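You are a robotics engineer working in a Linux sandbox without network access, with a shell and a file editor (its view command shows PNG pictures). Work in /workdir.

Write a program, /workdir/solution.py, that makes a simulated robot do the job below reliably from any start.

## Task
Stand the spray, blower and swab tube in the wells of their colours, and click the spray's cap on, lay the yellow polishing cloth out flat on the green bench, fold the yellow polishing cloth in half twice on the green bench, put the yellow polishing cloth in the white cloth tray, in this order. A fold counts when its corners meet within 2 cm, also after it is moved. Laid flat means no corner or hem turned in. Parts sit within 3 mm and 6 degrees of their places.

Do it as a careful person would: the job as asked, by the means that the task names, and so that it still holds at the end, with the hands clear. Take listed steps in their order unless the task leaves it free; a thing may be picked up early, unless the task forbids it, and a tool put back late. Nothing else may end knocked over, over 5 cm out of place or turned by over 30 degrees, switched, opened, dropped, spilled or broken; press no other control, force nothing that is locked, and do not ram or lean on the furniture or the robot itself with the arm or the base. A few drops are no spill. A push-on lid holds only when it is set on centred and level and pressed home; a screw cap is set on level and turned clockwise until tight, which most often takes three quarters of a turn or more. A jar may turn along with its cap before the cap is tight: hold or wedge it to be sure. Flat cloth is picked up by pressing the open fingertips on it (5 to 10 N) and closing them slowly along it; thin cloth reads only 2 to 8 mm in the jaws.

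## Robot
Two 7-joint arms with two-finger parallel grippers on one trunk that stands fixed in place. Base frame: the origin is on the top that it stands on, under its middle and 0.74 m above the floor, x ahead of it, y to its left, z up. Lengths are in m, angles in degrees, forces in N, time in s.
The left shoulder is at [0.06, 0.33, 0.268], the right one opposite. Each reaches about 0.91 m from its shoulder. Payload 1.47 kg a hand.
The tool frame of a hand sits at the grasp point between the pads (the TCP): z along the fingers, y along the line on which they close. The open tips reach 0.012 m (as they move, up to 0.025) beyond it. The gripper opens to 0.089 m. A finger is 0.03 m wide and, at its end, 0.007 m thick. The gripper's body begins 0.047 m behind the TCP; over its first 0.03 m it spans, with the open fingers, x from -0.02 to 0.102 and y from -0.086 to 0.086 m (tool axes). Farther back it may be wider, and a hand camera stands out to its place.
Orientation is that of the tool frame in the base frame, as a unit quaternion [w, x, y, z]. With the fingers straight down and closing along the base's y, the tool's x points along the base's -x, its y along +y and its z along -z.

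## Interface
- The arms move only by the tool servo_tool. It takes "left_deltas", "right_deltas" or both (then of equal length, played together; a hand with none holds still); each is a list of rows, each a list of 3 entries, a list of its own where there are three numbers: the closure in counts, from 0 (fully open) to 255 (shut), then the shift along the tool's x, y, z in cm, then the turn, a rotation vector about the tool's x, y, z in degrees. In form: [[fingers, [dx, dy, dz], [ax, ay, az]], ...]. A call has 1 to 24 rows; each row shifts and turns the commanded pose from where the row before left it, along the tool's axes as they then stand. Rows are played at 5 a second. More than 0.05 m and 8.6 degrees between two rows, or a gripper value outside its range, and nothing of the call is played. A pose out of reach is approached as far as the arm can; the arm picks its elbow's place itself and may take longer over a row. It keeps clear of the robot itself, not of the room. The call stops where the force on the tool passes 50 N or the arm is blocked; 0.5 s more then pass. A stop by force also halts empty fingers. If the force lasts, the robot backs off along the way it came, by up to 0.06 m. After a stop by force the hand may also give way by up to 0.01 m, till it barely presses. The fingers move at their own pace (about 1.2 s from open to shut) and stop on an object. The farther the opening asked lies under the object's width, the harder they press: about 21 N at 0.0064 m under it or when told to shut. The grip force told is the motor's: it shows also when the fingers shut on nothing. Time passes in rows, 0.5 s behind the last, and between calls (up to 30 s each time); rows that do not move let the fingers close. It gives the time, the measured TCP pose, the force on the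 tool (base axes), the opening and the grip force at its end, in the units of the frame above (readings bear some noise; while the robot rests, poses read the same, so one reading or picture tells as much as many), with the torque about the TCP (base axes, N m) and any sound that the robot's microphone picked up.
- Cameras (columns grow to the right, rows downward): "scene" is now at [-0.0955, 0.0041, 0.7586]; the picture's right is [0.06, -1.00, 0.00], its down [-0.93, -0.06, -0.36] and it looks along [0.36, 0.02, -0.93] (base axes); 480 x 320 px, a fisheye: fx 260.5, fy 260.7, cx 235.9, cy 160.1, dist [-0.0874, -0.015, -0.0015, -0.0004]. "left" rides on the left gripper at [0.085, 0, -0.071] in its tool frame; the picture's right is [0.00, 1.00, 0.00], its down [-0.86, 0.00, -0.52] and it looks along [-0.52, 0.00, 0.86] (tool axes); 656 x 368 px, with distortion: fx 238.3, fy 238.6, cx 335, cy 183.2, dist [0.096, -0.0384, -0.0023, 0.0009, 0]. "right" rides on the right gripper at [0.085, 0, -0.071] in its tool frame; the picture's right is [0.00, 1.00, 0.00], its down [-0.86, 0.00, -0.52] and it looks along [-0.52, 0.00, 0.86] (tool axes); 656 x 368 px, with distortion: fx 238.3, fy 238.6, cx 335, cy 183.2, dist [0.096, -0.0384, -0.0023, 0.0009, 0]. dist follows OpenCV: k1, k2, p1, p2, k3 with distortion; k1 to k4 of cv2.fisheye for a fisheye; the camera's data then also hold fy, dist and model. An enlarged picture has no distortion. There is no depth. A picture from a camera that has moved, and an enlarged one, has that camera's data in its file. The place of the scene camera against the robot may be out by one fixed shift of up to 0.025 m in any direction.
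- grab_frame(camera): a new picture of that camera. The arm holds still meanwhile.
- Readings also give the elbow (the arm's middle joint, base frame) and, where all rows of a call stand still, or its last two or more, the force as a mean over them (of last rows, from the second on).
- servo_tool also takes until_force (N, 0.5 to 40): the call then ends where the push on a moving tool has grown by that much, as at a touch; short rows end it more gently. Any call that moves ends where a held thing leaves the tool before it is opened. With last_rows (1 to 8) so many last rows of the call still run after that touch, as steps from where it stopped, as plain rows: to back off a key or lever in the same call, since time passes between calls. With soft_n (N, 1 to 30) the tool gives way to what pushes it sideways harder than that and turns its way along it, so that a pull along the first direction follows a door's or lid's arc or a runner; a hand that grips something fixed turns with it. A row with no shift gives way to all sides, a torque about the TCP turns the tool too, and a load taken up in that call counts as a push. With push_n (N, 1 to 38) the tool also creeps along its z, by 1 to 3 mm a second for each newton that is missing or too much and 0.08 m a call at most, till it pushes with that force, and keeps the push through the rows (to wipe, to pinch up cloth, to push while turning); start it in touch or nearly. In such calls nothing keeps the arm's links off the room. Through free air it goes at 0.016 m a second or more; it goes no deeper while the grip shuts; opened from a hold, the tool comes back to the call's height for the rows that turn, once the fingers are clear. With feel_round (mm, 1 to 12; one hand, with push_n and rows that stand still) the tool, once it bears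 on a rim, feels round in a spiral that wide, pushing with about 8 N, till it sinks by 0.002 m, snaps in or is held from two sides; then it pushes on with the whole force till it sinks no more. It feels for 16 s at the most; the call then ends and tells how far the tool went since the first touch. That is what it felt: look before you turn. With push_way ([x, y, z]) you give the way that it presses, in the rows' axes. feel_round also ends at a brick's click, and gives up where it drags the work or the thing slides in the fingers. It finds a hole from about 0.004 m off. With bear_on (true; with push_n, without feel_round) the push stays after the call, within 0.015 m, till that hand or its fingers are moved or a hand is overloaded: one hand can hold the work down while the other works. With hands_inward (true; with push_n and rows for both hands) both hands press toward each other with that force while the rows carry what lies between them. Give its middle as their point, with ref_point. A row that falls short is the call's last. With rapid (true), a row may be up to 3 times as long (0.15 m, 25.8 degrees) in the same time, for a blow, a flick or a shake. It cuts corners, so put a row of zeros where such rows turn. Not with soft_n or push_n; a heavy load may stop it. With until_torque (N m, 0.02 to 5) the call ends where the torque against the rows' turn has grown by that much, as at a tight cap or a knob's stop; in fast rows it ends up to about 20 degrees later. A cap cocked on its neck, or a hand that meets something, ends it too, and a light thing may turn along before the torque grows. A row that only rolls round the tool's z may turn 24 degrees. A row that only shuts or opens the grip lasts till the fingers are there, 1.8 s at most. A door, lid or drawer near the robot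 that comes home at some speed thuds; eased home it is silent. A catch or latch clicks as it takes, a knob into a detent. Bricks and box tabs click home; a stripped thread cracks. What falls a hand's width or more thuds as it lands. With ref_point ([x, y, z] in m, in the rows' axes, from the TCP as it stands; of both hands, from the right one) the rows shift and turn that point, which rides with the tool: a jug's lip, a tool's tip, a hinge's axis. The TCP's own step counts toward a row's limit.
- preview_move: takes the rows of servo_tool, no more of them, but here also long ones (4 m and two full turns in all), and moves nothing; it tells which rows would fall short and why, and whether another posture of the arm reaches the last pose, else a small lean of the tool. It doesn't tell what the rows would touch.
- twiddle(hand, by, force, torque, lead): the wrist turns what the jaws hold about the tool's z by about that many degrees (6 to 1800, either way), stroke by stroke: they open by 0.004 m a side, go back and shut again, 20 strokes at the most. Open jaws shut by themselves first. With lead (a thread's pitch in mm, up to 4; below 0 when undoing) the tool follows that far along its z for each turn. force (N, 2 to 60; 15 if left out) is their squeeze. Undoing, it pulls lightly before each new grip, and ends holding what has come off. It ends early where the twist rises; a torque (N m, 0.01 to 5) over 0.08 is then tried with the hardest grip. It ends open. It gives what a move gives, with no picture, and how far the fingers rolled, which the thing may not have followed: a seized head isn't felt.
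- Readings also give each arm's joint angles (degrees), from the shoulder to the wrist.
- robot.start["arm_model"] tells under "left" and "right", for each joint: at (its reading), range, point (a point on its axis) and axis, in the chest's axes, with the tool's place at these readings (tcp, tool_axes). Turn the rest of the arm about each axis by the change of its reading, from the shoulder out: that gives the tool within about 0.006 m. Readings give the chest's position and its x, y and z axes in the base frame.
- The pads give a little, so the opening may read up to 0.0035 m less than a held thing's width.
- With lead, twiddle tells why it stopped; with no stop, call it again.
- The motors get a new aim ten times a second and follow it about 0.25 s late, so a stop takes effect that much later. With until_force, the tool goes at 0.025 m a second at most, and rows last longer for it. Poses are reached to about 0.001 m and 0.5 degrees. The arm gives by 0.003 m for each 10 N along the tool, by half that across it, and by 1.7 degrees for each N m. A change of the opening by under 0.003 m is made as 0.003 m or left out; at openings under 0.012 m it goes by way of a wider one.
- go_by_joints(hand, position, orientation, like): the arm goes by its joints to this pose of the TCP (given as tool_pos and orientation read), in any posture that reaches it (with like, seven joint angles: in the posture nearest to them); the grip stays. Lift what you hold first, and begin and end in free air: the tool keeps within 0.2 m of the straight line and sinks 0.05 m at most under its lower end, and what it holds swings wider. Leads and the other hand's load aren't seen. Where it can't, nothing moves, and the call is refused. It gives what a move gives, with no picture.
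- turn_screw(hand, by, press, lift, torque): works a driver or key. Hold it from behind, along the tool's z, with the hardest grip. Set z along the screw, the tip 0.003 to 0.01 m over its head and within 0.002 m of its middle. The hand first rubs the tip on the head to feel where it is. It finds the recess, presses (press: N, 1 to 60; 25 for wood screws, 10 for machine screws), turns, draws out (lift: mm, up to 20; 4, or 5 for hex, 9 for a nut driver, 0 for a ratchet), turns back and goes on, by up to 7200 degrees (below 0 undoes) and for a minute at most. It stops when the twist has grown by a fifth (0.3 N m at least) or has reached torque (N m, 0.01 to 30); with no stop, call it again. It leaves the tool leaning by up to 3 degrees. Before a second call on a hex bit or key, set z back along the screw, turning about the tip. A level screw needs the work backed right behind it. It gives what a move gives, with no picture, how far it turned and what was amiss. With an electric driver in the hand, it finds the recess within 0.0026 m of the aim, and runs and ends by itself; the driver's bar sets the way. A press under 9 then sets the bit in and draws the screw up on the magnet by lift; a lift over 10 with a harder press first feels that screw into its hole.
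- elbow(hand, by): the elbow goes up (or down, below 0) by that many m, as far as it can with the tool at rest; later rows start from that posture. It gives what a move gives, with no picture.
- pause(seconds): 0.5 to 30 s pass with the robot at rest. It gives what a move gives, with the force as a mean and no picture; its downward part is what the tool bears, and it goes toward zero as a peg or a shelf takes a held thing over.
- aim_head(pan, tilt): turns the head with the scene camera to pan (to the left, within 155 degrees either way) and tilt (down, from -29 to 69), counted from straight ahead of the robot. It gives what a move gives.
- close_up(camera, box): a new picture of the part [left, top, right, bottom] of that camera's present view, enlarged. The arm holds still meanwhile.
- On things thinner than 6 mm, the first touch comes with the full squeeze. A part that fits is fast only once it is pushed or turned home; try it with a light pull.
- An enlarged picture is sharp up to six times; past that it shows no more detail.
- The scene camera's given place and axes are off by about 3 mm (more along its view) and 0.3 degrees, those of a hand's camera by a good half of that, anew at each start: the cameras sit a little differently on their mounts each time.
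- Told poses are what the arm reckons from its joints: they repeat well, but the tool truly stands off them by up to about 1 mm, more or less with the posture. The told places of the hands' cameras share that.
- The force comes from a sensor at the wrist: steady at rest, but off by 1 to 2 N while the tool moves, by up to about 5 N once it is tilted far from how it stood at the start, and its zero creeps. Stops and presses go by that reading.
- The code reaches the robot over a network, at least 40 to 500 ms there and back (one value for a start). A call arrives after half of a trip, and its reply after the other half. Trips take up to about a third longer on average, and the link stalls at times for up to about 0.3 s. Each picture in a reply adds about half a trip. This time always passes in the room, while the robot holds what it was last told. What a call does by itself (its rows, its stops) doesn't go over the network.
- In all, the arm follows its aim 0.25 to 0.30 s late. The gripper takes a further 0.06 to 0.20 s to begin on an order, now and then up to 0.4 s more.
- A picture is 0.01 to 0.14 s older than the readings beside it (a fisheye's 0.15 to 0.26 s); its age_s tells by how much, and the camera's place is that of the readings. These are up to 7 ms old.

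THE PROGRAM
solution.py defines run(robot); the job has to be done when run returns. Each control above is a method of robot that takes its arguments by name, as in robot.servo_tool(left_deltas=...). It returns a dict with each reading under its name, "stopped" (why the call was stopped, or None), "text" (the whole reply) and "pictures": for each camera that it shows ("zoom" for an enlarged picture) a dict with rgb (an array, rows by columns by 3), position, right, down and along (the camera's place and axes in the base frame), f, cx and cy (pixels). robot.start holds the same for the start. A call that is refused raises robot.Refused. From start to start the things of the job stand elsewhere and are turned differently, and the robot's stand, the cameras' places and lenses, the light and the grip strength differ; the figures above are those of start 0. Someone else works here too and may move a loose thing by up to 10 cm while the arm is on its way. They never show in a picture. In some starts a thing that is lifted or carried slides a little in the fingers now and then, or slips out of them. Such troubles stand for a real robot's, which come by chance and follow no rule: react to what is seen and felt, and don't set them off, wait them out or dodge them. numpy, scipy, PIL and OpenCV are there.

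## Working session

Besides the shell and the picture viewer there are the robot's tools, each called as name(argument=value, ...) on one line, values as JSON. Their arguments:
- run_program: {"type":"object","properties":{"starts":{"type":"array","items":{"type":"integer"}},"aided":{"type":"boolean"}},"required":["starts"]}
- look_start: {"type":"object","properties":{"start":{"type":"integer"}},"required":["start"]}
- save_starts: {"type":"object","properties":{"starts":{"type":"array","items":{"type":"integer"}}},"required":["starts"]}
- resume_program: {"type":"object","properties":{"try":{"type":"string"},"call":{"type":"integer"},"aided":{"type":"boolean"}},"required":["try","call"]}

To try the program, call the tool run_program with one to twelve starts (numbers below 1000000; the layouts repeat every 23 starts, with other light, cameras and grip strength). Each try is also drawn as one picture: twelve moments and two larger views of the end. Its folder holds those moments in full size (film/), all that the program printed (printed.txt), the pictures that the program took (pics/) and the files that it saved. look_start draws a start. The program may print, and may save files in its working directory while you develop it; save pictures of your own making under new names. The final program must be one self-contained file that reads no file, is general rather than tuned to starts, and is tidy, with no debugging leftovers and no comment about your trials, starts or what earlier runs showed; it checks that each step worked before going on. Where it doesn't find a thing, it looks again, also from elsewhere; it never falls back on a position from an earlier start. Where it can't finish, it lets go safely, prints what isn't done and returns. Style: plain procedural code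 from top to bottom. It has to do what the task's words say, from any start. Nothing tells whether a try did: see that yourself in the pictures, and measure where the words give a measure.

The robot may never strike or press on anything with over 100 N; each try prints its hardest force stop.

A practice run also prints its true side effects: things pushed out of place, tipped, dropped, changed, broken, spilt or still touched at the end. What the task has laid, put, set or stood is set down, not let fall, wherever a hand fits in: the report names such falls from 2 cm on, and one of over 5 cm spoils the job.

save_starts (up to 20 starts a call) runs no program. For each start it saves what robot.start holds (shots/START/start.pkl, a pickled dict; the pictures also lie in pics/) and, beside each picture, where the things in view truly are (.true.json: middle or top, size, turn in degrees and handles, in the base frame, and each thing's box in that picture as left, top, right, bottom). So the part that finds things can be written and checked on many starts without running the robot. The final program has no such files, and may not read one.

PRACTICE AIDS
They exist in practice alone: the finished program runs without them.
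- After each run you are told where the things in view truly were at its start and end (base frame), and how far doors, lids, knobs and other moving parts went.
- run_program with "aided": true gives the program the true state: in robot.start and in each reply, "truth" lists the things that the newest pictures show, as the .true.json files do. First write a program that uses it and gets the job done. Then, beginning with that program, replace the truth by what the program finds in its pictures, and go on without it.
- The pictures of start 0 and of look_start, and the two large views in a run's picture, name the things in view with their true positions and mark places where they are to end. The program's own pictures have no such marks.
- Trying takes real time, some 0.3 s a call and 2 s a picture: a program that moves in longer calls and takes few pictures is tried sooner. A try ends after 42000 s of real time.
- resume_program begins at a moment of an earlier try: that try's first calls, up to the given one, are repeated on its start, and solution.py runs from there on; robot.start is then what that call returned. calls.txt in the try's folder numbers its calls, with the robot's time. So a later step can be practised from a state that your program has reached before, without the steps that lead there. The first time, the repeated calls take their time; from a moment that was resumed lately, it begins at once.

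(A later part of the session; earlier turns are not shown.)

```bash
cd /workdir; ls; wc -l src/* dev/*.py dev/*.sh; cat dev/build.sh
```

```text
__pycache__
dev
out
pics
runs
shots
solution.py
src
start0
   250 src/a_core.py
   171 src/b_vision.py
   229 src/c_bench.py
   315 src/d_items.py
   403 src/e_cloth.py
   223 src/f_fold.py
     0 src/z_main.py
    87 dev/base.py
    67 dev/clothlog.py
    43 dev/devlib.py
    27 dev/e1.py
    18 dev/e10.py
    14 dev/e11.py
    19 dev/e12.py
    29 dev/e13.py
     5 dev/e14.py
    27 dev/e15.py
     6 dev/e16.py
    10 dev/e17.py
     8 dev/e18.py
    18 dev/e19.py
    18 dev/e2.py
    16 dev/e20.py
    22 dev/e21.py
    24 dev/e22.py
    29 dev/e23.py
    17 dev/e24.py
    24 dev/e3.py
    22 dev/e4.py
    18 dev/e5.py
    22 dev/e6.py
    16 dev/e7.py
    23 dev/e8.py
    16 dev/e9.py
    22 dev/heaptest.py
    26 dev/hooks.py
    69 dev/kin.py
     1 dev/model.py
    12 dev/mont.py
    28 dev/off.py
    17 dev/ov.py
    48 dev/plantest.py
    11 dev/t_kin.py
    12 dev/v1.py
    10 dev/views.py
    28 dev/vis.py
     1 dev/build.sh
     3 dev/last.sh
     1 dev/mk.sh
     2 dev/see.sh
  2527 total
cd /workdir; cat src/[a-y]_*.py dev/devlib.py "$@" > solution.py; python3 -m py_compile solution.py
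```

```bash
cd /workdir; cat src/a_core.py src/b_vision.py
```

```text
"""Racks a spray, a blower and a swab tube, caps the spray, then spreads, folds and stows a cloth.

Lengths are in m and angles in degrees. A pose is a pair (position, rotation matrix) in the base frame.
"""
import itertools

import cv2
import numpy as np
from scipy import ndimage, optimize
from scipy.spatial.transform import Rotation

HANDS = ("left", "right")
SIDE = {"left": 1, "right": -1}
UP = np.array([0.0, 0.0, 1.0])
OPEN = 0.0888
FINGER_REACH = 0.0245  # from the TCP to the tips of nearly shut fingers
WALL_X = -0.19
TRAVEL_Z = 0.23        # at this height a hand passes over everything on the bench

state = {}             # the robot, its last readings and what is known of the bench


class Trouble(Exception):
    """A step did not work."""


# ---------------------------------------------------------------- geometry

def vec(*values):
    return np.array(values, float)


def norm(v):
    return np.sqrt(np.square(v).sum(-1))


def unit(v):
    return v / max((v @ v) ** 0.5, 1e-9)


def cross(a, b):
    return vec(a[1] * b[2] - a[2] * b[1], a[2] * b[0] - a[0] * b[2], a[0] * b[1] - a[1] * b[0])


def at_height(point, z):
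    return vec(point[0], point[1], z)


def heading(yaw):
    return vec(np.cos(np.radians(yaw)), np.sin(np.radians(yaw)), 0)


def yaw_of(v):
    return np.degrees(np.arctan2(v[1], v[0]))


def wrap(angle):
    return (angle + 180) % 360 - 180


def turn(axis, angle):
    return cv2.Rodrigues(np.radians(angle) * np.asarray(axis, float))[0]


def angle_about(axis, a, b):
    return np.degrees(np.arctan2(cross(a, b) @ axis, a @ b))


def downward(yaw, tilt=0):
    """Fingers down, the camera on the side of yaw; tilt leans the fingers toward that side."""
    return turn(UP, yaw) @ np.diag([1.0, -1.0, -1.0]) @ turn([0, 1, 0], tilt)


def shifted(pose, shift):
    return pose[0] + shift, pose[1]


def between(a, b, share):
    spin = Rotation.from_matrix(a[1].T @ b[1]).as_rotvec()
    return a[0] + (b[0] - a[0]) * share, a[1] @ cv2.Rodrigues(spin * share)[0]


def turn_between(a, b):
    return np.degrees(np.arccos(np.clip((np.trace(a[1].T @ b[1]) - 1) / 2, -1, 1)))


# ---------------------------------------------------------------- reach and clearance

def shoulder(hand):
    return vec(0.06, 0.33 * SIDE[hand], 0.268)


def posture(hand, pose):
    """Joint angles, elbow and wrist of an easy elbow-up posture for a pose, or None if there is none."""
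    upper, fore = 0.2977, 0.3512
    along = pose[1][:, 2]
    knuckle = pose[0] - 0.247 * along - shoulder(hand)
    offset = unit(cross(along, cross(UP, knuckle)))
    for _ in range(12):
        wrist = knuckle - 0.076 * offset
        out, span = unit(at_height(wrist, 0)), min(max(norm(wrist), 0.1), 0.645)
        lean = np.arctan2(wrist @ out, wrist[2]) - np.arccos((upper**2 + span**2 - fore**2) / (2 * upper * span))
        elbow = upper * (out * np.sin(lean) + UP * np.cos(lean))
        slope = np.arctan2((wrist - elbow) @ out, (wrist - elbow)[2]) + np.radians(12.75)
        forearm = out * np.sin(slope) + UP * np.cos(slope)
        wanted = unit(forearm - (forearm @ along) * along)
        wanted *= np.sign(wanted @ cross(along, cross(UP, out)))
        miss, offset = norm(wanted - offset), unit(offset + 1.5 * wanted)
        if miss < 0.01:
            break
    hinge, mirror, j2 = cross(offset, along), -SIDE[hand], np.degrees(lean) - 10.16
    joints = vec(mirror * yaw_of(out), j2, 0, (np.degrees(slope) - j2) % 360,
                 mirror * angle_about(forearm, cross(UP, out), hinge), angle_about(hinge, forearm, along),
                 mirror * angle_about(along, offset, pose[1][:, 0]))
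    easy = (miss < 0.05 and span < 0.635 and abs(joints[0]) < 125 and joints[3] < 177 and abs(joints[4]) < 75
            and -85 < joints[5] < 165 and abs(joints[6]) < 166 and shoulder(hand)[0] + elbow[0] > WALL_X + 0.135)
    return (joints, shoulder(hand) + elbow, shoulder(hand) + wrist) if easy else None


def finger_reach(width):
    """From the TCP to the fingertips, which move in arcs."""
    return np.interp(width, (0, 0.022, 0.044, 0.067, OPEN), (FINGER_REACH, 0.0253, 0.0238, 0.0196, 0.0123))


def hand_spheres(pose, width):
    """Spheres (x, y, z, radius) that cover a hand with this opening."""
    tip = min(finger_reach(width), FINGER_REACH)
    spheres = [(0.091, 0, -0.083, 0.023), (0.055, 0, -0.11, 0.012), (-0.045, 0, -0.1, 0.025),
               (0, 0, -0.072, 0.026), (0, 0, -0.17, 0.042), (0, 0, -0.225, 0.048)]
    for s in (-1, 1):
        spheres += [(0, s * 0.027, -0.072, 0.026), (0, s * 0.017, -0.115, 0.037),
                    (0, s * (0.042 + 0.34 * width), -0.056, 0.016), (0, s * (width / 2 + 0.008), -0.025, 0.015)]
        spheres += [(x, s * (width / 2 + 0.005), z, 0.007) for x in (-0.009, 0.009) for z in (tip - 0.006, 0)]
    spheres = np.array(spheres)
    return np.c_[pose[0] + spheres[:, :3] @ pose[1].T, spheres[:, 3]]


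def gap_to_posts(spheres, posts):
    """The least gap between spheres and upright cylinders (x, y, radius, top)."""
    posts = np.array(posts, float).reshape(-1, 4)
    aside = norm(spheres[:, None, :2] - posts[:, :2]) - posts[:, 2]
    above = spheres[:, None, 2] - posts[:, 3]
    gaps = np.hypot(np.maximum(aside, 0), np.maximum(above, 0)) - spheres[:, None, 3]
    return gaps.min(initial=1.0)


def robot_posts():
    return [(0, 0, 0.05, 1.0)] + [(*shoulder(hand)[:2], 0.065, 0.36) for hand in HANDS]


def backed_off(pose, distance):
    return shifted(pose, -distance * pose[1][:, 2])


def raised(pose, z):
    return at_height(pose[0], max(z, pose[0][2])), pose[1]


def unfolded(hand, pose, radius=0.3):
    """A pose shifted outward till the wrist is this far from the shoulder, lest the elbow swing back to the wall."""
    wrist = at_height(backed_off(pose, 0.247)[0] - shoulder(hand), 0)
    return shifted(pose, max(radius - norm(wrist), 0) * unit(wrist))


def approach(hand, pose):
    """The poses from travel height down to a pose."""
    return [unfolded(hand, raised(backed_off(pose, 0.1), TRAVEL_Z)), shifted(backed_off(pose, 0.045), 0.03 * UP),
            backed_off(pose, 0.025), pose]


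# ---------------------------------------------------------------- moving

def command(name, **arguments):
    robot = state["robot"]
    try:
        reply = getattr(robot, name)(**arguments)
    except robot.Refused as refusal:
        raise Trouble(f"{name} was refused: {refusal}")
    if "left_tool_pos" in reply:
        take_readings(reply)
    state["heard"] += str(reply.get("heard") or "")
    return reply


def take_readings(reply):
    state["readings"] = reply
    for hand in HANDS:
        w, x, y, z = reading(hand, "orientation")
        state["pose"][hand] = vec(*reading(hand, "tool_pos")), Rotation.from_quat([x, y, z, w]).as_matrix()


def reading(hand, name):
    return state["readings"][f"{hand}_{name}"]


def pose_of(hand):
    return state["pose"][hand]


def play(paths, openings=None, **options):
    """Sends the hands through lists of poses and of openings, one row each. Returns why they stopped early, or None."""
    rows = {}
    for hand, path in paths.items():
        widths = [state["opening"][hand]] * len(path) if openings is None else openings
        state["opening"][hand] = widths[-1]
        rows[hand] = [[int(round(255 * (1 - width / OPEN))), (100 * a[1].T @ (b[0] - a[0])).tolist(),
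                       Rotation.from_matrix(a[1].T @ b[1]).as_rotvec(degrees=True).round(6).tolist()]
                      for width, a, b in zip(widths, [pose_of(hand)] + path, path)]
    for first in range(0, len(path), 24):
        part = {f"{hand}_deltas": rows[hand][first:first + 24] for hand in rows}
        stopped = command("servo_tool", **part, **options)["stopped"]
        if stopped:
            return stopped
    return None


def glide(*waypoints, step=0.04, **options):
    """Moves straight through waypoints ({hand: pose}). Returns why it stopped early, or None."""
    last = {hand: pose_of(hand) for hand in waypoints[0]}
    paths = {hand: [] for hand in last}
    for goal in waypoints:
        count = 1 + int(max(max(norm(goal[hand][0] - last[hand][0]) / step,
                                turn_between(last[hand], goal[hand]) / 8) for hand in goal))
        for hand in goal:
            paths[hand] += [between(last[hand], goal[hand], (k + 1) / count) for k in range(count)]
        last = goal
    return play(paths, **options)


def move(*waypoints, step=0.04):
    """Moves straight through waypoints and makes sure that the hands arrived."""
    stopped = glide(*waypoints, step=step)
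    if stopped or any(norm(pose_of(hand)[0] - pose[0]) > 0.012 for hand, pose in waypoints[-1].items()):
        raise Trouble(f"a move fell short ({stopped or 'out of reach'})")


def set_opening(hands, width):
    play({hand: [pose_of(hand)] for hand in hands}, [width])


def swing(hand, pose):
    """Takes an empty hand by its joints through free air, into an easy posture."""
    x, y, z, w = Rotation.from_matrix(pose[1]).as_quat().tolist()
    easy = posture(hand, pose)
    if easy is None:
        raise Trouble("a pose is out of easy reach")
    stopped = command("go_by_joints", hand=hand, position=pose[0].tolist(), orientation=[w, x, y, z],
                      like=easy[0].tolist())["stopped"]
    if stopped:
        raise Trouble(f"a move fell short ({stopped})")


# ---------------------------------------------------------------- seeing

def project(picture, points):
    """Pixel places of points in the base frame."""
    seen = (np.asarray(points) - picture["position"]) @ picture["axes"].T
    depth = np.maximum(seen[..., 2], 1e-3)
    x, y = seen[..., 0] / depth, seen[..., 1] / depth
    k1, k2, p1, p2, k3 = picture["dist"]
    r2 = np.minimum(x * x + y * y, 3)
    scale = 1 + r2 * (k1 + r2 * (k2 + r2 * k3))
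    x, y = x * scale + 2 * p1 * x * y + p2 * (r2 + 2 * x * x), y * scale + 2 * p2 * x * y + p1 * (r2 + 2 * y * y)
    return np.stack([picture["cx"] + picture["f"] * x, picture["cy"] + picture["fy"] * y], -1)


def point_under(picture, pixel, z):
    """The point at height z that a pixel shows."""
    lens = vec([picture["f"], 0, picture["cx"]], [0, picture["fy"], picture["cy"]], [0, 0, 1])
    ray = np.append(cv2.undistortPoints(vec([pixel]), lens, vec(*picture["dist"])).ravel(), 1) @ picture["axes"]
    return picture["position"] + ray * (z - picture["position"][2]) / min(ray[2], -1e-3)


def ramp(values, low, high):
    return np.clip((values - low) / (high - low), 0, 1)


def develop(hand, shot):
    """Adds the corrected camera place and a map of each colour, judged against the bench's green.

    The camera's place is steadier than the tool's readings, so the hand's pose is taken from it."""
    picture = {"fy": shot["f"], "dist": np.zeros(5), **shot, "blurred": {},
               "axes": np.array([shot["right"], shot["down"], shot["along"]])}
    position, axes = pose_of(hand)
    mount = state["mount"].setdefault(hand, dict(
        picture, position=(shot["position"] - position) @ axes, axes=picture["axes"] @ axes, shift=np.zeros(3)))
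    axes = Rotation.from_matrix(picture["axes"].T @ mount["axes"]).as_matrix()
    state["pose"][hand] = shot["position"] - axes @ mount["position"], axes
    picture["position"] = shot["position"] + axes @ mount["shift"]
    picture["smooth"] = cv2.GaussianBlur(np.float32(shot["rgb"]), (0, 0), 0.8)
    r, g, b = cv2.split(picture["smooth"] + 4)
    warm, cold = np.log(r / g), np.log(b / g)
    greenish = (warm > -0.7) & (warm < -0.12) & (cold > -0.35) & (cold < 0.1) & (cold > warm)
    if greenish.mean() > 0.12 or hand not in state["bench_colour"]:
        state["bench_colour"][hand] = [np.median(channel[greenish]) for channel in (warm, cold, g)]
    bench_warm, bench_cold, bench_light = state["bench_colour"][hand]
    warm, cold, light = warm - bench_warm, cold - bench_cold, g / bench_light
    blue = cold - 0.5 * warm
    picture["light"] = light
    picture["colour"] = {
        "red": ramp(warm + np.minimum(cold, 0), 0.4, 0.9),
        "green": ramp(np.minimum(-warm, -cold), 0.04, 0.24),
        "blue": ramp(blue, 0.08, 0.28),
        "navy": ramp(blue, 0.2, 0.5),
        "pale": ramp(blue, 0.15, 0.28) * ramp(-blue, -0.55, -0.42) * ramp(light, 0.7, 0.9),
        "yellow": ramp(np.minimum(-cold, 2 * warm), 0.1, 0.45),
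        "white": ramp(warm, 0.04, 0.16) * ramp(-np.abs(blue), -0.3, -0.2) * ramp(light, 0.8, 1.1),
        "bench": ramp(-np.maximum(np.abs(warm), 2 * np.abs(cold)), -0.22, -0.14) * ramp(light, 0.3, 0.5),
        "dark": ramp(-light, -0.85, -0.4)}
    return picture


def photograph(hand):
    return develop(hand, command("grab_frame", camera=hand)["pictures"][hand])


def close_up(hand, points, margin=12):
    """An enlarged picture of these points, taken by a hand's camera."""
    position, axes = pose_of(hand)
    mount = state["mount"][hand]
    pixels = project(dict(mount, position=position + axes @ mount["position"], axes=mount["axes"] @ axes.T),
                     np.reshape(points, (-1, 3)))
    size = vec(*mount["rgb"].shape[1::-1])
    half = size / 2 * np.clip(((np.ptp(pixels, axis=0) + 2 * margin) / size).max(), 0.25, 1)
    middle = np.clip((pixels.min(0) + pixels.max(0)) / 2, half, size - half)
    box = [int(edge) for edge in (*(middle - half), *(middle + half))]
    return develop(hand, command("close_up", camera=hand, box=box)["pictures"]["zoom"])


def sample(image, pixels):
    pixels = np.float32(pixels)
    return cv2.remap(image, pixels.reshape(-1, pixels.shape[-2], 2), None, cv2.INTER_LINEAR)


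def in_view(picture, points):
    pixels = project(picture, points)
    return np.all((pixels > 2) & (pixels < vec(*picture["rgb"].shape[1::-1]) - 4), -1)


def bench_grid(cell):
    """The points of a map of the bench's top; rows run along x, columns along y."""
    x, y = np.mgrid[WALL_X:0.8:cell, -0.7:0.7:cell]
    return np.stack([x, y, 0 * x], -1)


def outline(picture, points, count=96):
    """Spots along the outline of a convex body in a picture, their outward normals, and its length."""
    hull = cv2.convexHull(np.float32(project(picture, points)))[:, 0]
    edges = np.roll(hull, -1, 0) - hull
    ends = np.cumsum(norm(edges) + 1e-6)
    marks = (np.arange(count) + 0.5) / count * ends[-1]
    index = np.searchsorted(ends, marks)
    ways = edges[index] / (norm(edges[index])[:, None] + 1e-6)
    return hull[index] + edges[index] - ways * (ends[index] - marks)[:, None], ways[:, ::-1] * [1, -1], ends[-1]


def contrast(picture, parts, gap, crisp=False):
    """How much of the outlines of coloured parts (colour, points) lies on that colour's border: 0 to 1.

    With crisp, a spot counts most where it lies on the very middle of the picture's edge."""
    total = length = 0
    for colour, points in parts:
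        if (colour, gap) not in picture["blurred"]:
            picture["blurred"][colour, gap] = cv2.GaussianBlur(picture["colour"][colour], (0, 0), gap / 2)
        spots, outward, size = outline(picture, points)
        inside, outside = sample(picture["blurred"][colour, gap], [spots - gap * outward, spots + gap * outward])
        worth = inside - outside
        if crisp:
            a, b, c, d = sample(picture["smooth"], [spots + k * outward for k in (-3.5, -0.8, 0.8, 3.5)])
            worth = np.maximum(worth, 0) * norm(b - c) / (norm(a - d) + 12)
        total, length = total + worth.mean() * size, length + size
    return total / length


def fit(picture, model, guess, reach):
    """Adjusts the parameters of model(parameters), starting about reach around a guess.

    Returns the score and the parameters."""
    best, reach = np.array(guess, float), np.array(reach)
    pixels = reach[0] * picture["f"] / norm(model(best)[0][1].mean(0) - picture["position"])
    for gap, crisp in ((np.clip(round(pixels), 2, 16), False), (np.clip(round(pixels / 3), 2, 5), False), (3, True)):
        steps = reach * (0.7 if crisp else gap) / pixels
        best = best + steps * optimize.minimize(
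            lambda v: -contrast(picture, model(best + v * steps), gap, crisp), np.zeros(len(best)),
            method="Nelder-Mead", options=dict(initial_simplex=np.eye(len(best) + 1, len(best), -1),
                                               xatol=0.06, fatol=1, maxfev=150)).x
    return contrast(picture, model(best), 2), best


def blobs(picture, colour, least=12):
    """The middles of the largest patches of a colour."""
    patches = cv2.morphologyEx(np.uint8(picture["colour"][colour] > 0.5), cv2.MORPH_OPEN, np.ones((3, 3)))
    _, _, stats, middles = cv2.connectedComponentsWithStats(patches)
    areas = stats[1:, cv2.CC_STAT_AREA]
    return [middles[1 + k] for k in np.argsort(-areas)[:6] if areas[k] >= least]


def blank(picture, parts):
    """A copy of a picture without the colours of these parts."""
    colours = dict(picture["colour"])
    for colour, points in parts:
        cover = np.ones_like(colours[colour])
        cv2.fillConvexPoly(cover, cv2.convexHull(np.int32(np.clip(project(picture, points), -5000, 5000))), 0)
        for name in ("blue", "navy", "pale") if colour in ("blue", "navy") else (colour,):
            colours[name] = colours[name] * cv2.erode(cover, np.ones((5, 5)))
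    return dict(picture, colour=colours, blurred={})


def fingertips(pose):
    corners = [itertools.product((-0.0138, 0.0162), (s * 0.0444, s * 0.0514), (-0.007, 0.0103)) for s in (-1, 1)]
    return [("dark", pose[0] + vec(*box) @ pose[1].T) for box in corners]


def calibrate_camera(hand):
    """Finds how a hand's camera truly sits, from where it sees the open fingertips."""
    photograph(hand)
    picture = close_up(hand, [points for _, points in fingertips(pose_of(hand))])
    pose = pose_of(hand)
    score, shift = fit(picture, lambda v: fingertips(shifted(pose, -pose[1] @ v)), np.zeros(3), [0.002] * 3)
    if score > 0.25 and norm(shift) < 0.008:
        state["mount"][hand]["shift"] += shift
```

```bash
cd /workdir; cat src/c_bench.py
```

```text
# ---------------------------------------------------------------- the things on the bench

# Each thing is round: its coloured bands and its bulk are lists of (height, radius). The middle of the pads
# takes it at "grip" (height, thickness) where it stands, else at "waist". A thing's place is a pair (foot, axis).
THINGS = {
    "spray": dict(colour="pale", radius=0.017, height=0.11, grip=(0.068, 0.0335), waist=(0.062, 0.0335), bands=[
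        ("blue", [(0, 0.0168), (0.0145, 0.0168)]), ("blue", [(0.0563, 0.0173), (0.079, 0.0168), (0.086, 0.008)])],
        bulk=[(0.086, 0.017), (0.116, 0.0135)], mark=("navy", 0.064)),
    "blower": dict(colour="red", radius=0.023, height=0.125, grip=(0.081, 0.014), waist=(0.03, 0.046), bands=[
        ("red", [(0, 0.023), (0.0432, 0.023), (0.075, 0.007)]), ("dark", [(0.077, 0.0073), (0.124, 0.002)])],
        bulk=[(0.055, 0.023), (0.075, 0.016), (0.125, 0.007)], mark=("red", 0.01)),
    "swab tube": dict(colour="green", radius=0.0145, height=0.09, grip=(0.07, 0.029), waist=(0.055, 0.028), bands=[
        ("green", [(0, 0.0138), (0.0325, 0.0138)]), ("green", [(0.07, 0.0138), (0.08, 0.0145), (0.09, 0.0145)])],
        bulk=[(0.09, 0.015)], mark=("green", 0.026)),
    "cap": dict(colour="navy", radius=0.0135, height=0.03, grip=(0.024, 0.0266), waist=(0.024, 0.0266), bands=[
        ("navy", [(0, 0.0133), (0.0285, 0.0133)])],
        bulk=[(0.03, 0.0135)], mark=("navy", 0.015))}
WELL_OF = {"spray": "blue", "blower": "red", "swab tube": "green"}
WELL_RADIUS = {"green": 0.0187, "red": 0.0278, "blue": 0.0217}
WELL_FLOOR, WELL_RIM = 0.005, 0.0335
TRAY_HALF, TRAY_FLOOR, TRAY_RIM = vec(0.12, 0.10, 0), 0.004, 0.025
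CIRCLE = np.array([heading(angle)[:2] for angle in range(0, 360, 12)])


def round_parts(bands, foot, axis=UP):
    a = unit(cross(axis, [0.3, 0.5, 0.01]))
    ring = CIRCLE @ [a, cross(axis, a)]
    return [(colour, np.vstack([foot + height * axis + radius * ring for height, radius in profile]))
            for colour, profile in bands]


def thing_parts(name, foot, axis=UP):
    return round_parts(THINGS[name]["bands"], foot, axis)


def well_parts(colour, middle):
    radius = WELL_RADIUS[colour]
    return round_parts([(colour, [(WELL_FLOOR, radius), (WELL_RIM, radius)])], at_height(middle, 0))


def tray_parts(x, y, yaw):
    corners = vec(*itertools.product((-1, 1), (-1, 1), (0,))) * TRAY_HALF @ turn(UP, yaw).T + [x, y, 0]
    return [("white", np.vstack([corners + 0.002 * UP, corners + TRAY_RIM * UP]))]


def in_work_area(point):
    return WALL_X < point[0] < 0.75 and abs(point[1]) < 0.6


def find_wells(picture):
    """The middles of the rack's wells by colour, or None: three rings in a close row."""
    rings = {colour: [] for colour in WELL_RADIUS}
    for colour, found in rings.items():
        for pixel in blobs(picture, colour):
            guess = point_under(picture, pixel, 0.02)
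            if in_work_area(guess):
                found.append(fit(picture, lambda v: well_parts(colour, v), guess[:2], [0.008] * 2))
    for trio in sorted(itertools.product(*rings.values()), key=lambda trio: -sum(score for score, _ in trio)):
        gaps = sorted(norm(a[1] - b[1]) for a, b in itertools.combinations(trio, 2))
        if min(score for score, _ in trio) > 0.5 and gaps[1] < 0.075 and gaps[0] + gaps[1] - gaps[2] < 0.003:
            return {colour: at_height(middle, WELL_FLOOR) for colour, (_, middle) in zip(rings, trio)}
    return None


def find_tray(picture):
    """The tray's (x, y, yaw), or None."""
    fits = [fit(picture, lambda v: tray_parts(*v), [*guess[:2], yaw], [0.02, 0.02, 8])
            for guess in (point_under(picture, pixel, 0.015) for pixel in blobs(picture, "white", 3000))
            if in_work_area(guess) for yaw in (0, 45, 90, 135)]
    score, place = max(fits, key=lambda found: found[0], default=(0, None))
    return place if score > 0.55 and in_view(picture, tray_parts(*place)[0][1]).all() else None


def without_others(picture, name):
    """A picture without the wells and the other things whose colour could be taken for this one's."""
    parts = [part for colour, middle in state["wells"].items() for part in well_parts(colour, middle)]
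    if name == "cap" and "spray" in state["things"]:
        parts += thing_parts("spray", *state["things"]["spray"])
    return blank(picture, parts)


def floor_at(point):
    """The height of what a loose thing rests on there."""
    x, y, yaw = state["tray"]
    if any(norm((point - middle)[:2]) < 0.03 for middle in state["wells"].values()):
        return WELL_FLOOR
    inside = np.all(np.abs((point - [x, y, 0]) @ turn(UP, yaw))[:2] < TRAY_HALF[:2])
    return TRAY_FLOOR if inside else 0.0


def fit_standing(picture, name, guess, reach=0.008):
    z = floor_at(guess)
    score, found = fit(picture, lambda v: thing_parts(name, at_height(v, z)), guess[:2], [reach] * 2)
    return score, (at_height(found, z), UP)


def fit_lying(picture, name, middle, yaw, reach=0.008):
    thing = THINGS[name]

    def place(v):
        centre = at_height(v, floor_at(middle) + thing["radius"])
        return centre - heading(v[2]) * thing["height"] / 2, heading(v[2])
    score, found = fit(picture, lambda v: thing_parts(name, *place(v)), [*middle[:2], yaw], [reach, reach, 15])
    (foot, axis), (colour, height) = place(found), thing["mark"]
    mark = foot + height * axis + thing["radius"] * unit(cross(cross(axis, picture["position"] - foot), axis))
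    return score * (0.7 + 0.3 * sample(picture["colour"][colour], project(picture, [[mark]]))[0, 0]), (foot, axis)


def find_thing(picture, name):
    """The score and the place of a loose thing's best match in a picture, standing or lying."""
    thing, picture = THINGS[name], without_others(picture, name)
    spots = [(pixel, (profile[0][0] + profile[-1][0]) / 2)
             for pixel in blobs(picture, thing["colour"]) for _, profile in thing["bands"]]
    guesses = [point_under(picture, pixel, height) for pixel, height in spots]
    fits = [fit_standing(picture, name, guess) for guess in guesses if in_work_area(guess)]
    best = max(fits, key=lambda found: found[0], default=(0, None))
    if best[0] < 0.6:
        guesses = [(point_under(picture, pixel, thing["radius"]) + heading(yaw) * (thing["height"] / 2 - height), yaw)
                   for pixel, height in spots for yaw in range(0, 360, 20)]
        guesses = [(middle, yaw) for middle, yaw in guesses if in_work_area(middle)]
        guesses.sort(key=lambda guess: -contrast(picture, thing_parts(
            name, guess[0] - heading(guess[1]) * thing["height"] / 2, heading(guess[1])), 4))
        fits = [fit_lying(picture, name, *guess) for guess in guesses[:4]]
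        foot, axis = max(fits, key=lambda found: found[0], default=(0, (np.zeros(3), UP)))[1]
        fits += [fit_lying(picture, name, foot + share * thing["height"] * axis, yaw_of(-axis)) for share in (0.3, 0.5)]
        best = max([best] + [(score - 0.08, place) for score, place in fits], key=lambda found: found[0])
    return best


def spot_things(picture):
    """Notes the place of each loose thing that a picture shows, and returns their names."""
    seen = []
    for name in THINGS:
        if name not in state["done"]:
            score, place = find_thing(picture, name)
            if score > 0.3:
                state["things"][name] = place
                seen.append(name)
    return seen


def lookouts():
    return [("right", (vec(0.40, -0.27, 0.33), downward(90, 20))), ("right", (vec(0.38, -0.20, 0.26), downward(0, -10))),
            ("right", (vec(0.52, -0.36, 0.28), downward(-5, 5))), ("right", (vec(0.29, -0.14, 0.26), downward(50, -12))),
            ("right", (vec(0.30, -0.52, 0.26), downward(-50, -15))), ("right", (vec(0.45, -0.02, 0.33), downward(20, 15))),
            ("left", (vec(0.42, 0.20, 0.36), downward(0, 15))), ("left", (vec(0.29, 0.14, 0.26), downward(-50, -12)))]


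def parking(hand):
    return vec(0.36, 0.52 * SIDE[hand], 0.27), downward(30 * SIDE[hand], -5)


def rise(hand):
    """Takes a hand up to travel height."""
    pose = pose_of(hand)
    if pose[0][2] < TRAVEL_Z - 0.01:
        if abs(reading(hand, "joint angles")[2]) > 10:
            command("elbow", hand=hand, by=0.1)
        glide(*({hand: step} for step in approach(hand, pose)[2::-1]))


def send_alone(hand, pose):
    """Takes an empty hand to a pose in free air, with the other hand out of its way."""
    other = HANDS[hand == "left"]
    if pose_of(other)[0][1] * SIDE[other] < 0.4:
        rise(other)
        swing(other, parking(other))
    rise(hand)
    swing(hand, pose)


def look_from(hand, pose):
    """Takes a picture from a pose, and notes where it shows the bench's top."""
    state["opening"][hand] = OPEN
    send_alone(hand, pose)
    if reading(hand, "width") < OPEN - 0.003:
        set_opening([hand], OPEN)
    if hand not in state["mount"]:
        calibrate_camera(hand)
    picture = photograph(hand)
    state["bench"] = state["bench"] | (sample(picture["colour"]["bench"], project(picture, bench_grid(0.005))) > 0.5)
    return picture


def survey_bench():
    """Looks from one place after another until the rack, the tray and the loose things are found."""
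    pictures = []
    for lookout in lookouts():
        pictures.append(look_from(*lookout))
        state["wells"] = state["wells"] or find_wells(pictures[-1])
        if state["tray"] is None:
            state["tray"] = find_tray(pictures[-1])
        while pictures and state["wells"] and state["tray"] is not None:
            spot_things(pictures.pop(0))
        if len(state["things"]) == len(THINGS):
            break
    if pictures:
        raise Trouble("the rack or the tray was not found")
    bearing = yaw_of(state["wells"]["red"] - shoulder("right"))
    over = at_height(state["wells"]["red"], TRAVEL_Z) + 0.1 * heading(bearing), downward(bearing, -15)
    picture = look_from("right", unfolded("right", over))
    rings = [points for colour, middle in state["wells"].items() for _, points in well_parts(colour, middle)]
    state["wells"] = find_wells(close_up("right", rings, 20)) or find_wells(picture) or state["wells"]


def search_for(name):
    for lookout in lookouts():
        if name in spot_things(look_from(*lookout)):
            return
    raise Trouble(f"the {name} was not found")


def bench_posts(but=None):
    """Upright cylinders (x, y, radius, top) that cover what stands on the bench."""
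    posts = robot_posts() + [(*middle[:2], WELL_RADIUS[colour], WELL_RIM) for colour, middle in state["wells"].items()]
    x, y, yaw = state["tray"]
    rim = [TRAY_HALF * [a, b, 0] for a in np.linspace(-1, 1, 21) for b in np.linspace(-1, 1, 17)
           if 1 in (abs(a), abs(b))]
    posts += [(*(turn(UP, yaw) @ point + [x, y, 0])[:2], 0.003, TRAY_RIM) for point in rim]
    for name, (foot, axis) in state["things"].items():
        thing = THINGS[name]
        if name != but and axis[2] > 0.5:
            posts += [(*foot[:2], radius, foot[2] + top) for top, radius in thing["bulk"]]
        elif name != but:
            posts += [(*(foot + share * thing["height"] * axis)[:2], thing["radius"], foot[2] + thing["radius"])
                      for share in (0.1, 0.3, 0.5, 0.7, 0.9)]
    return np.array(posts)
```

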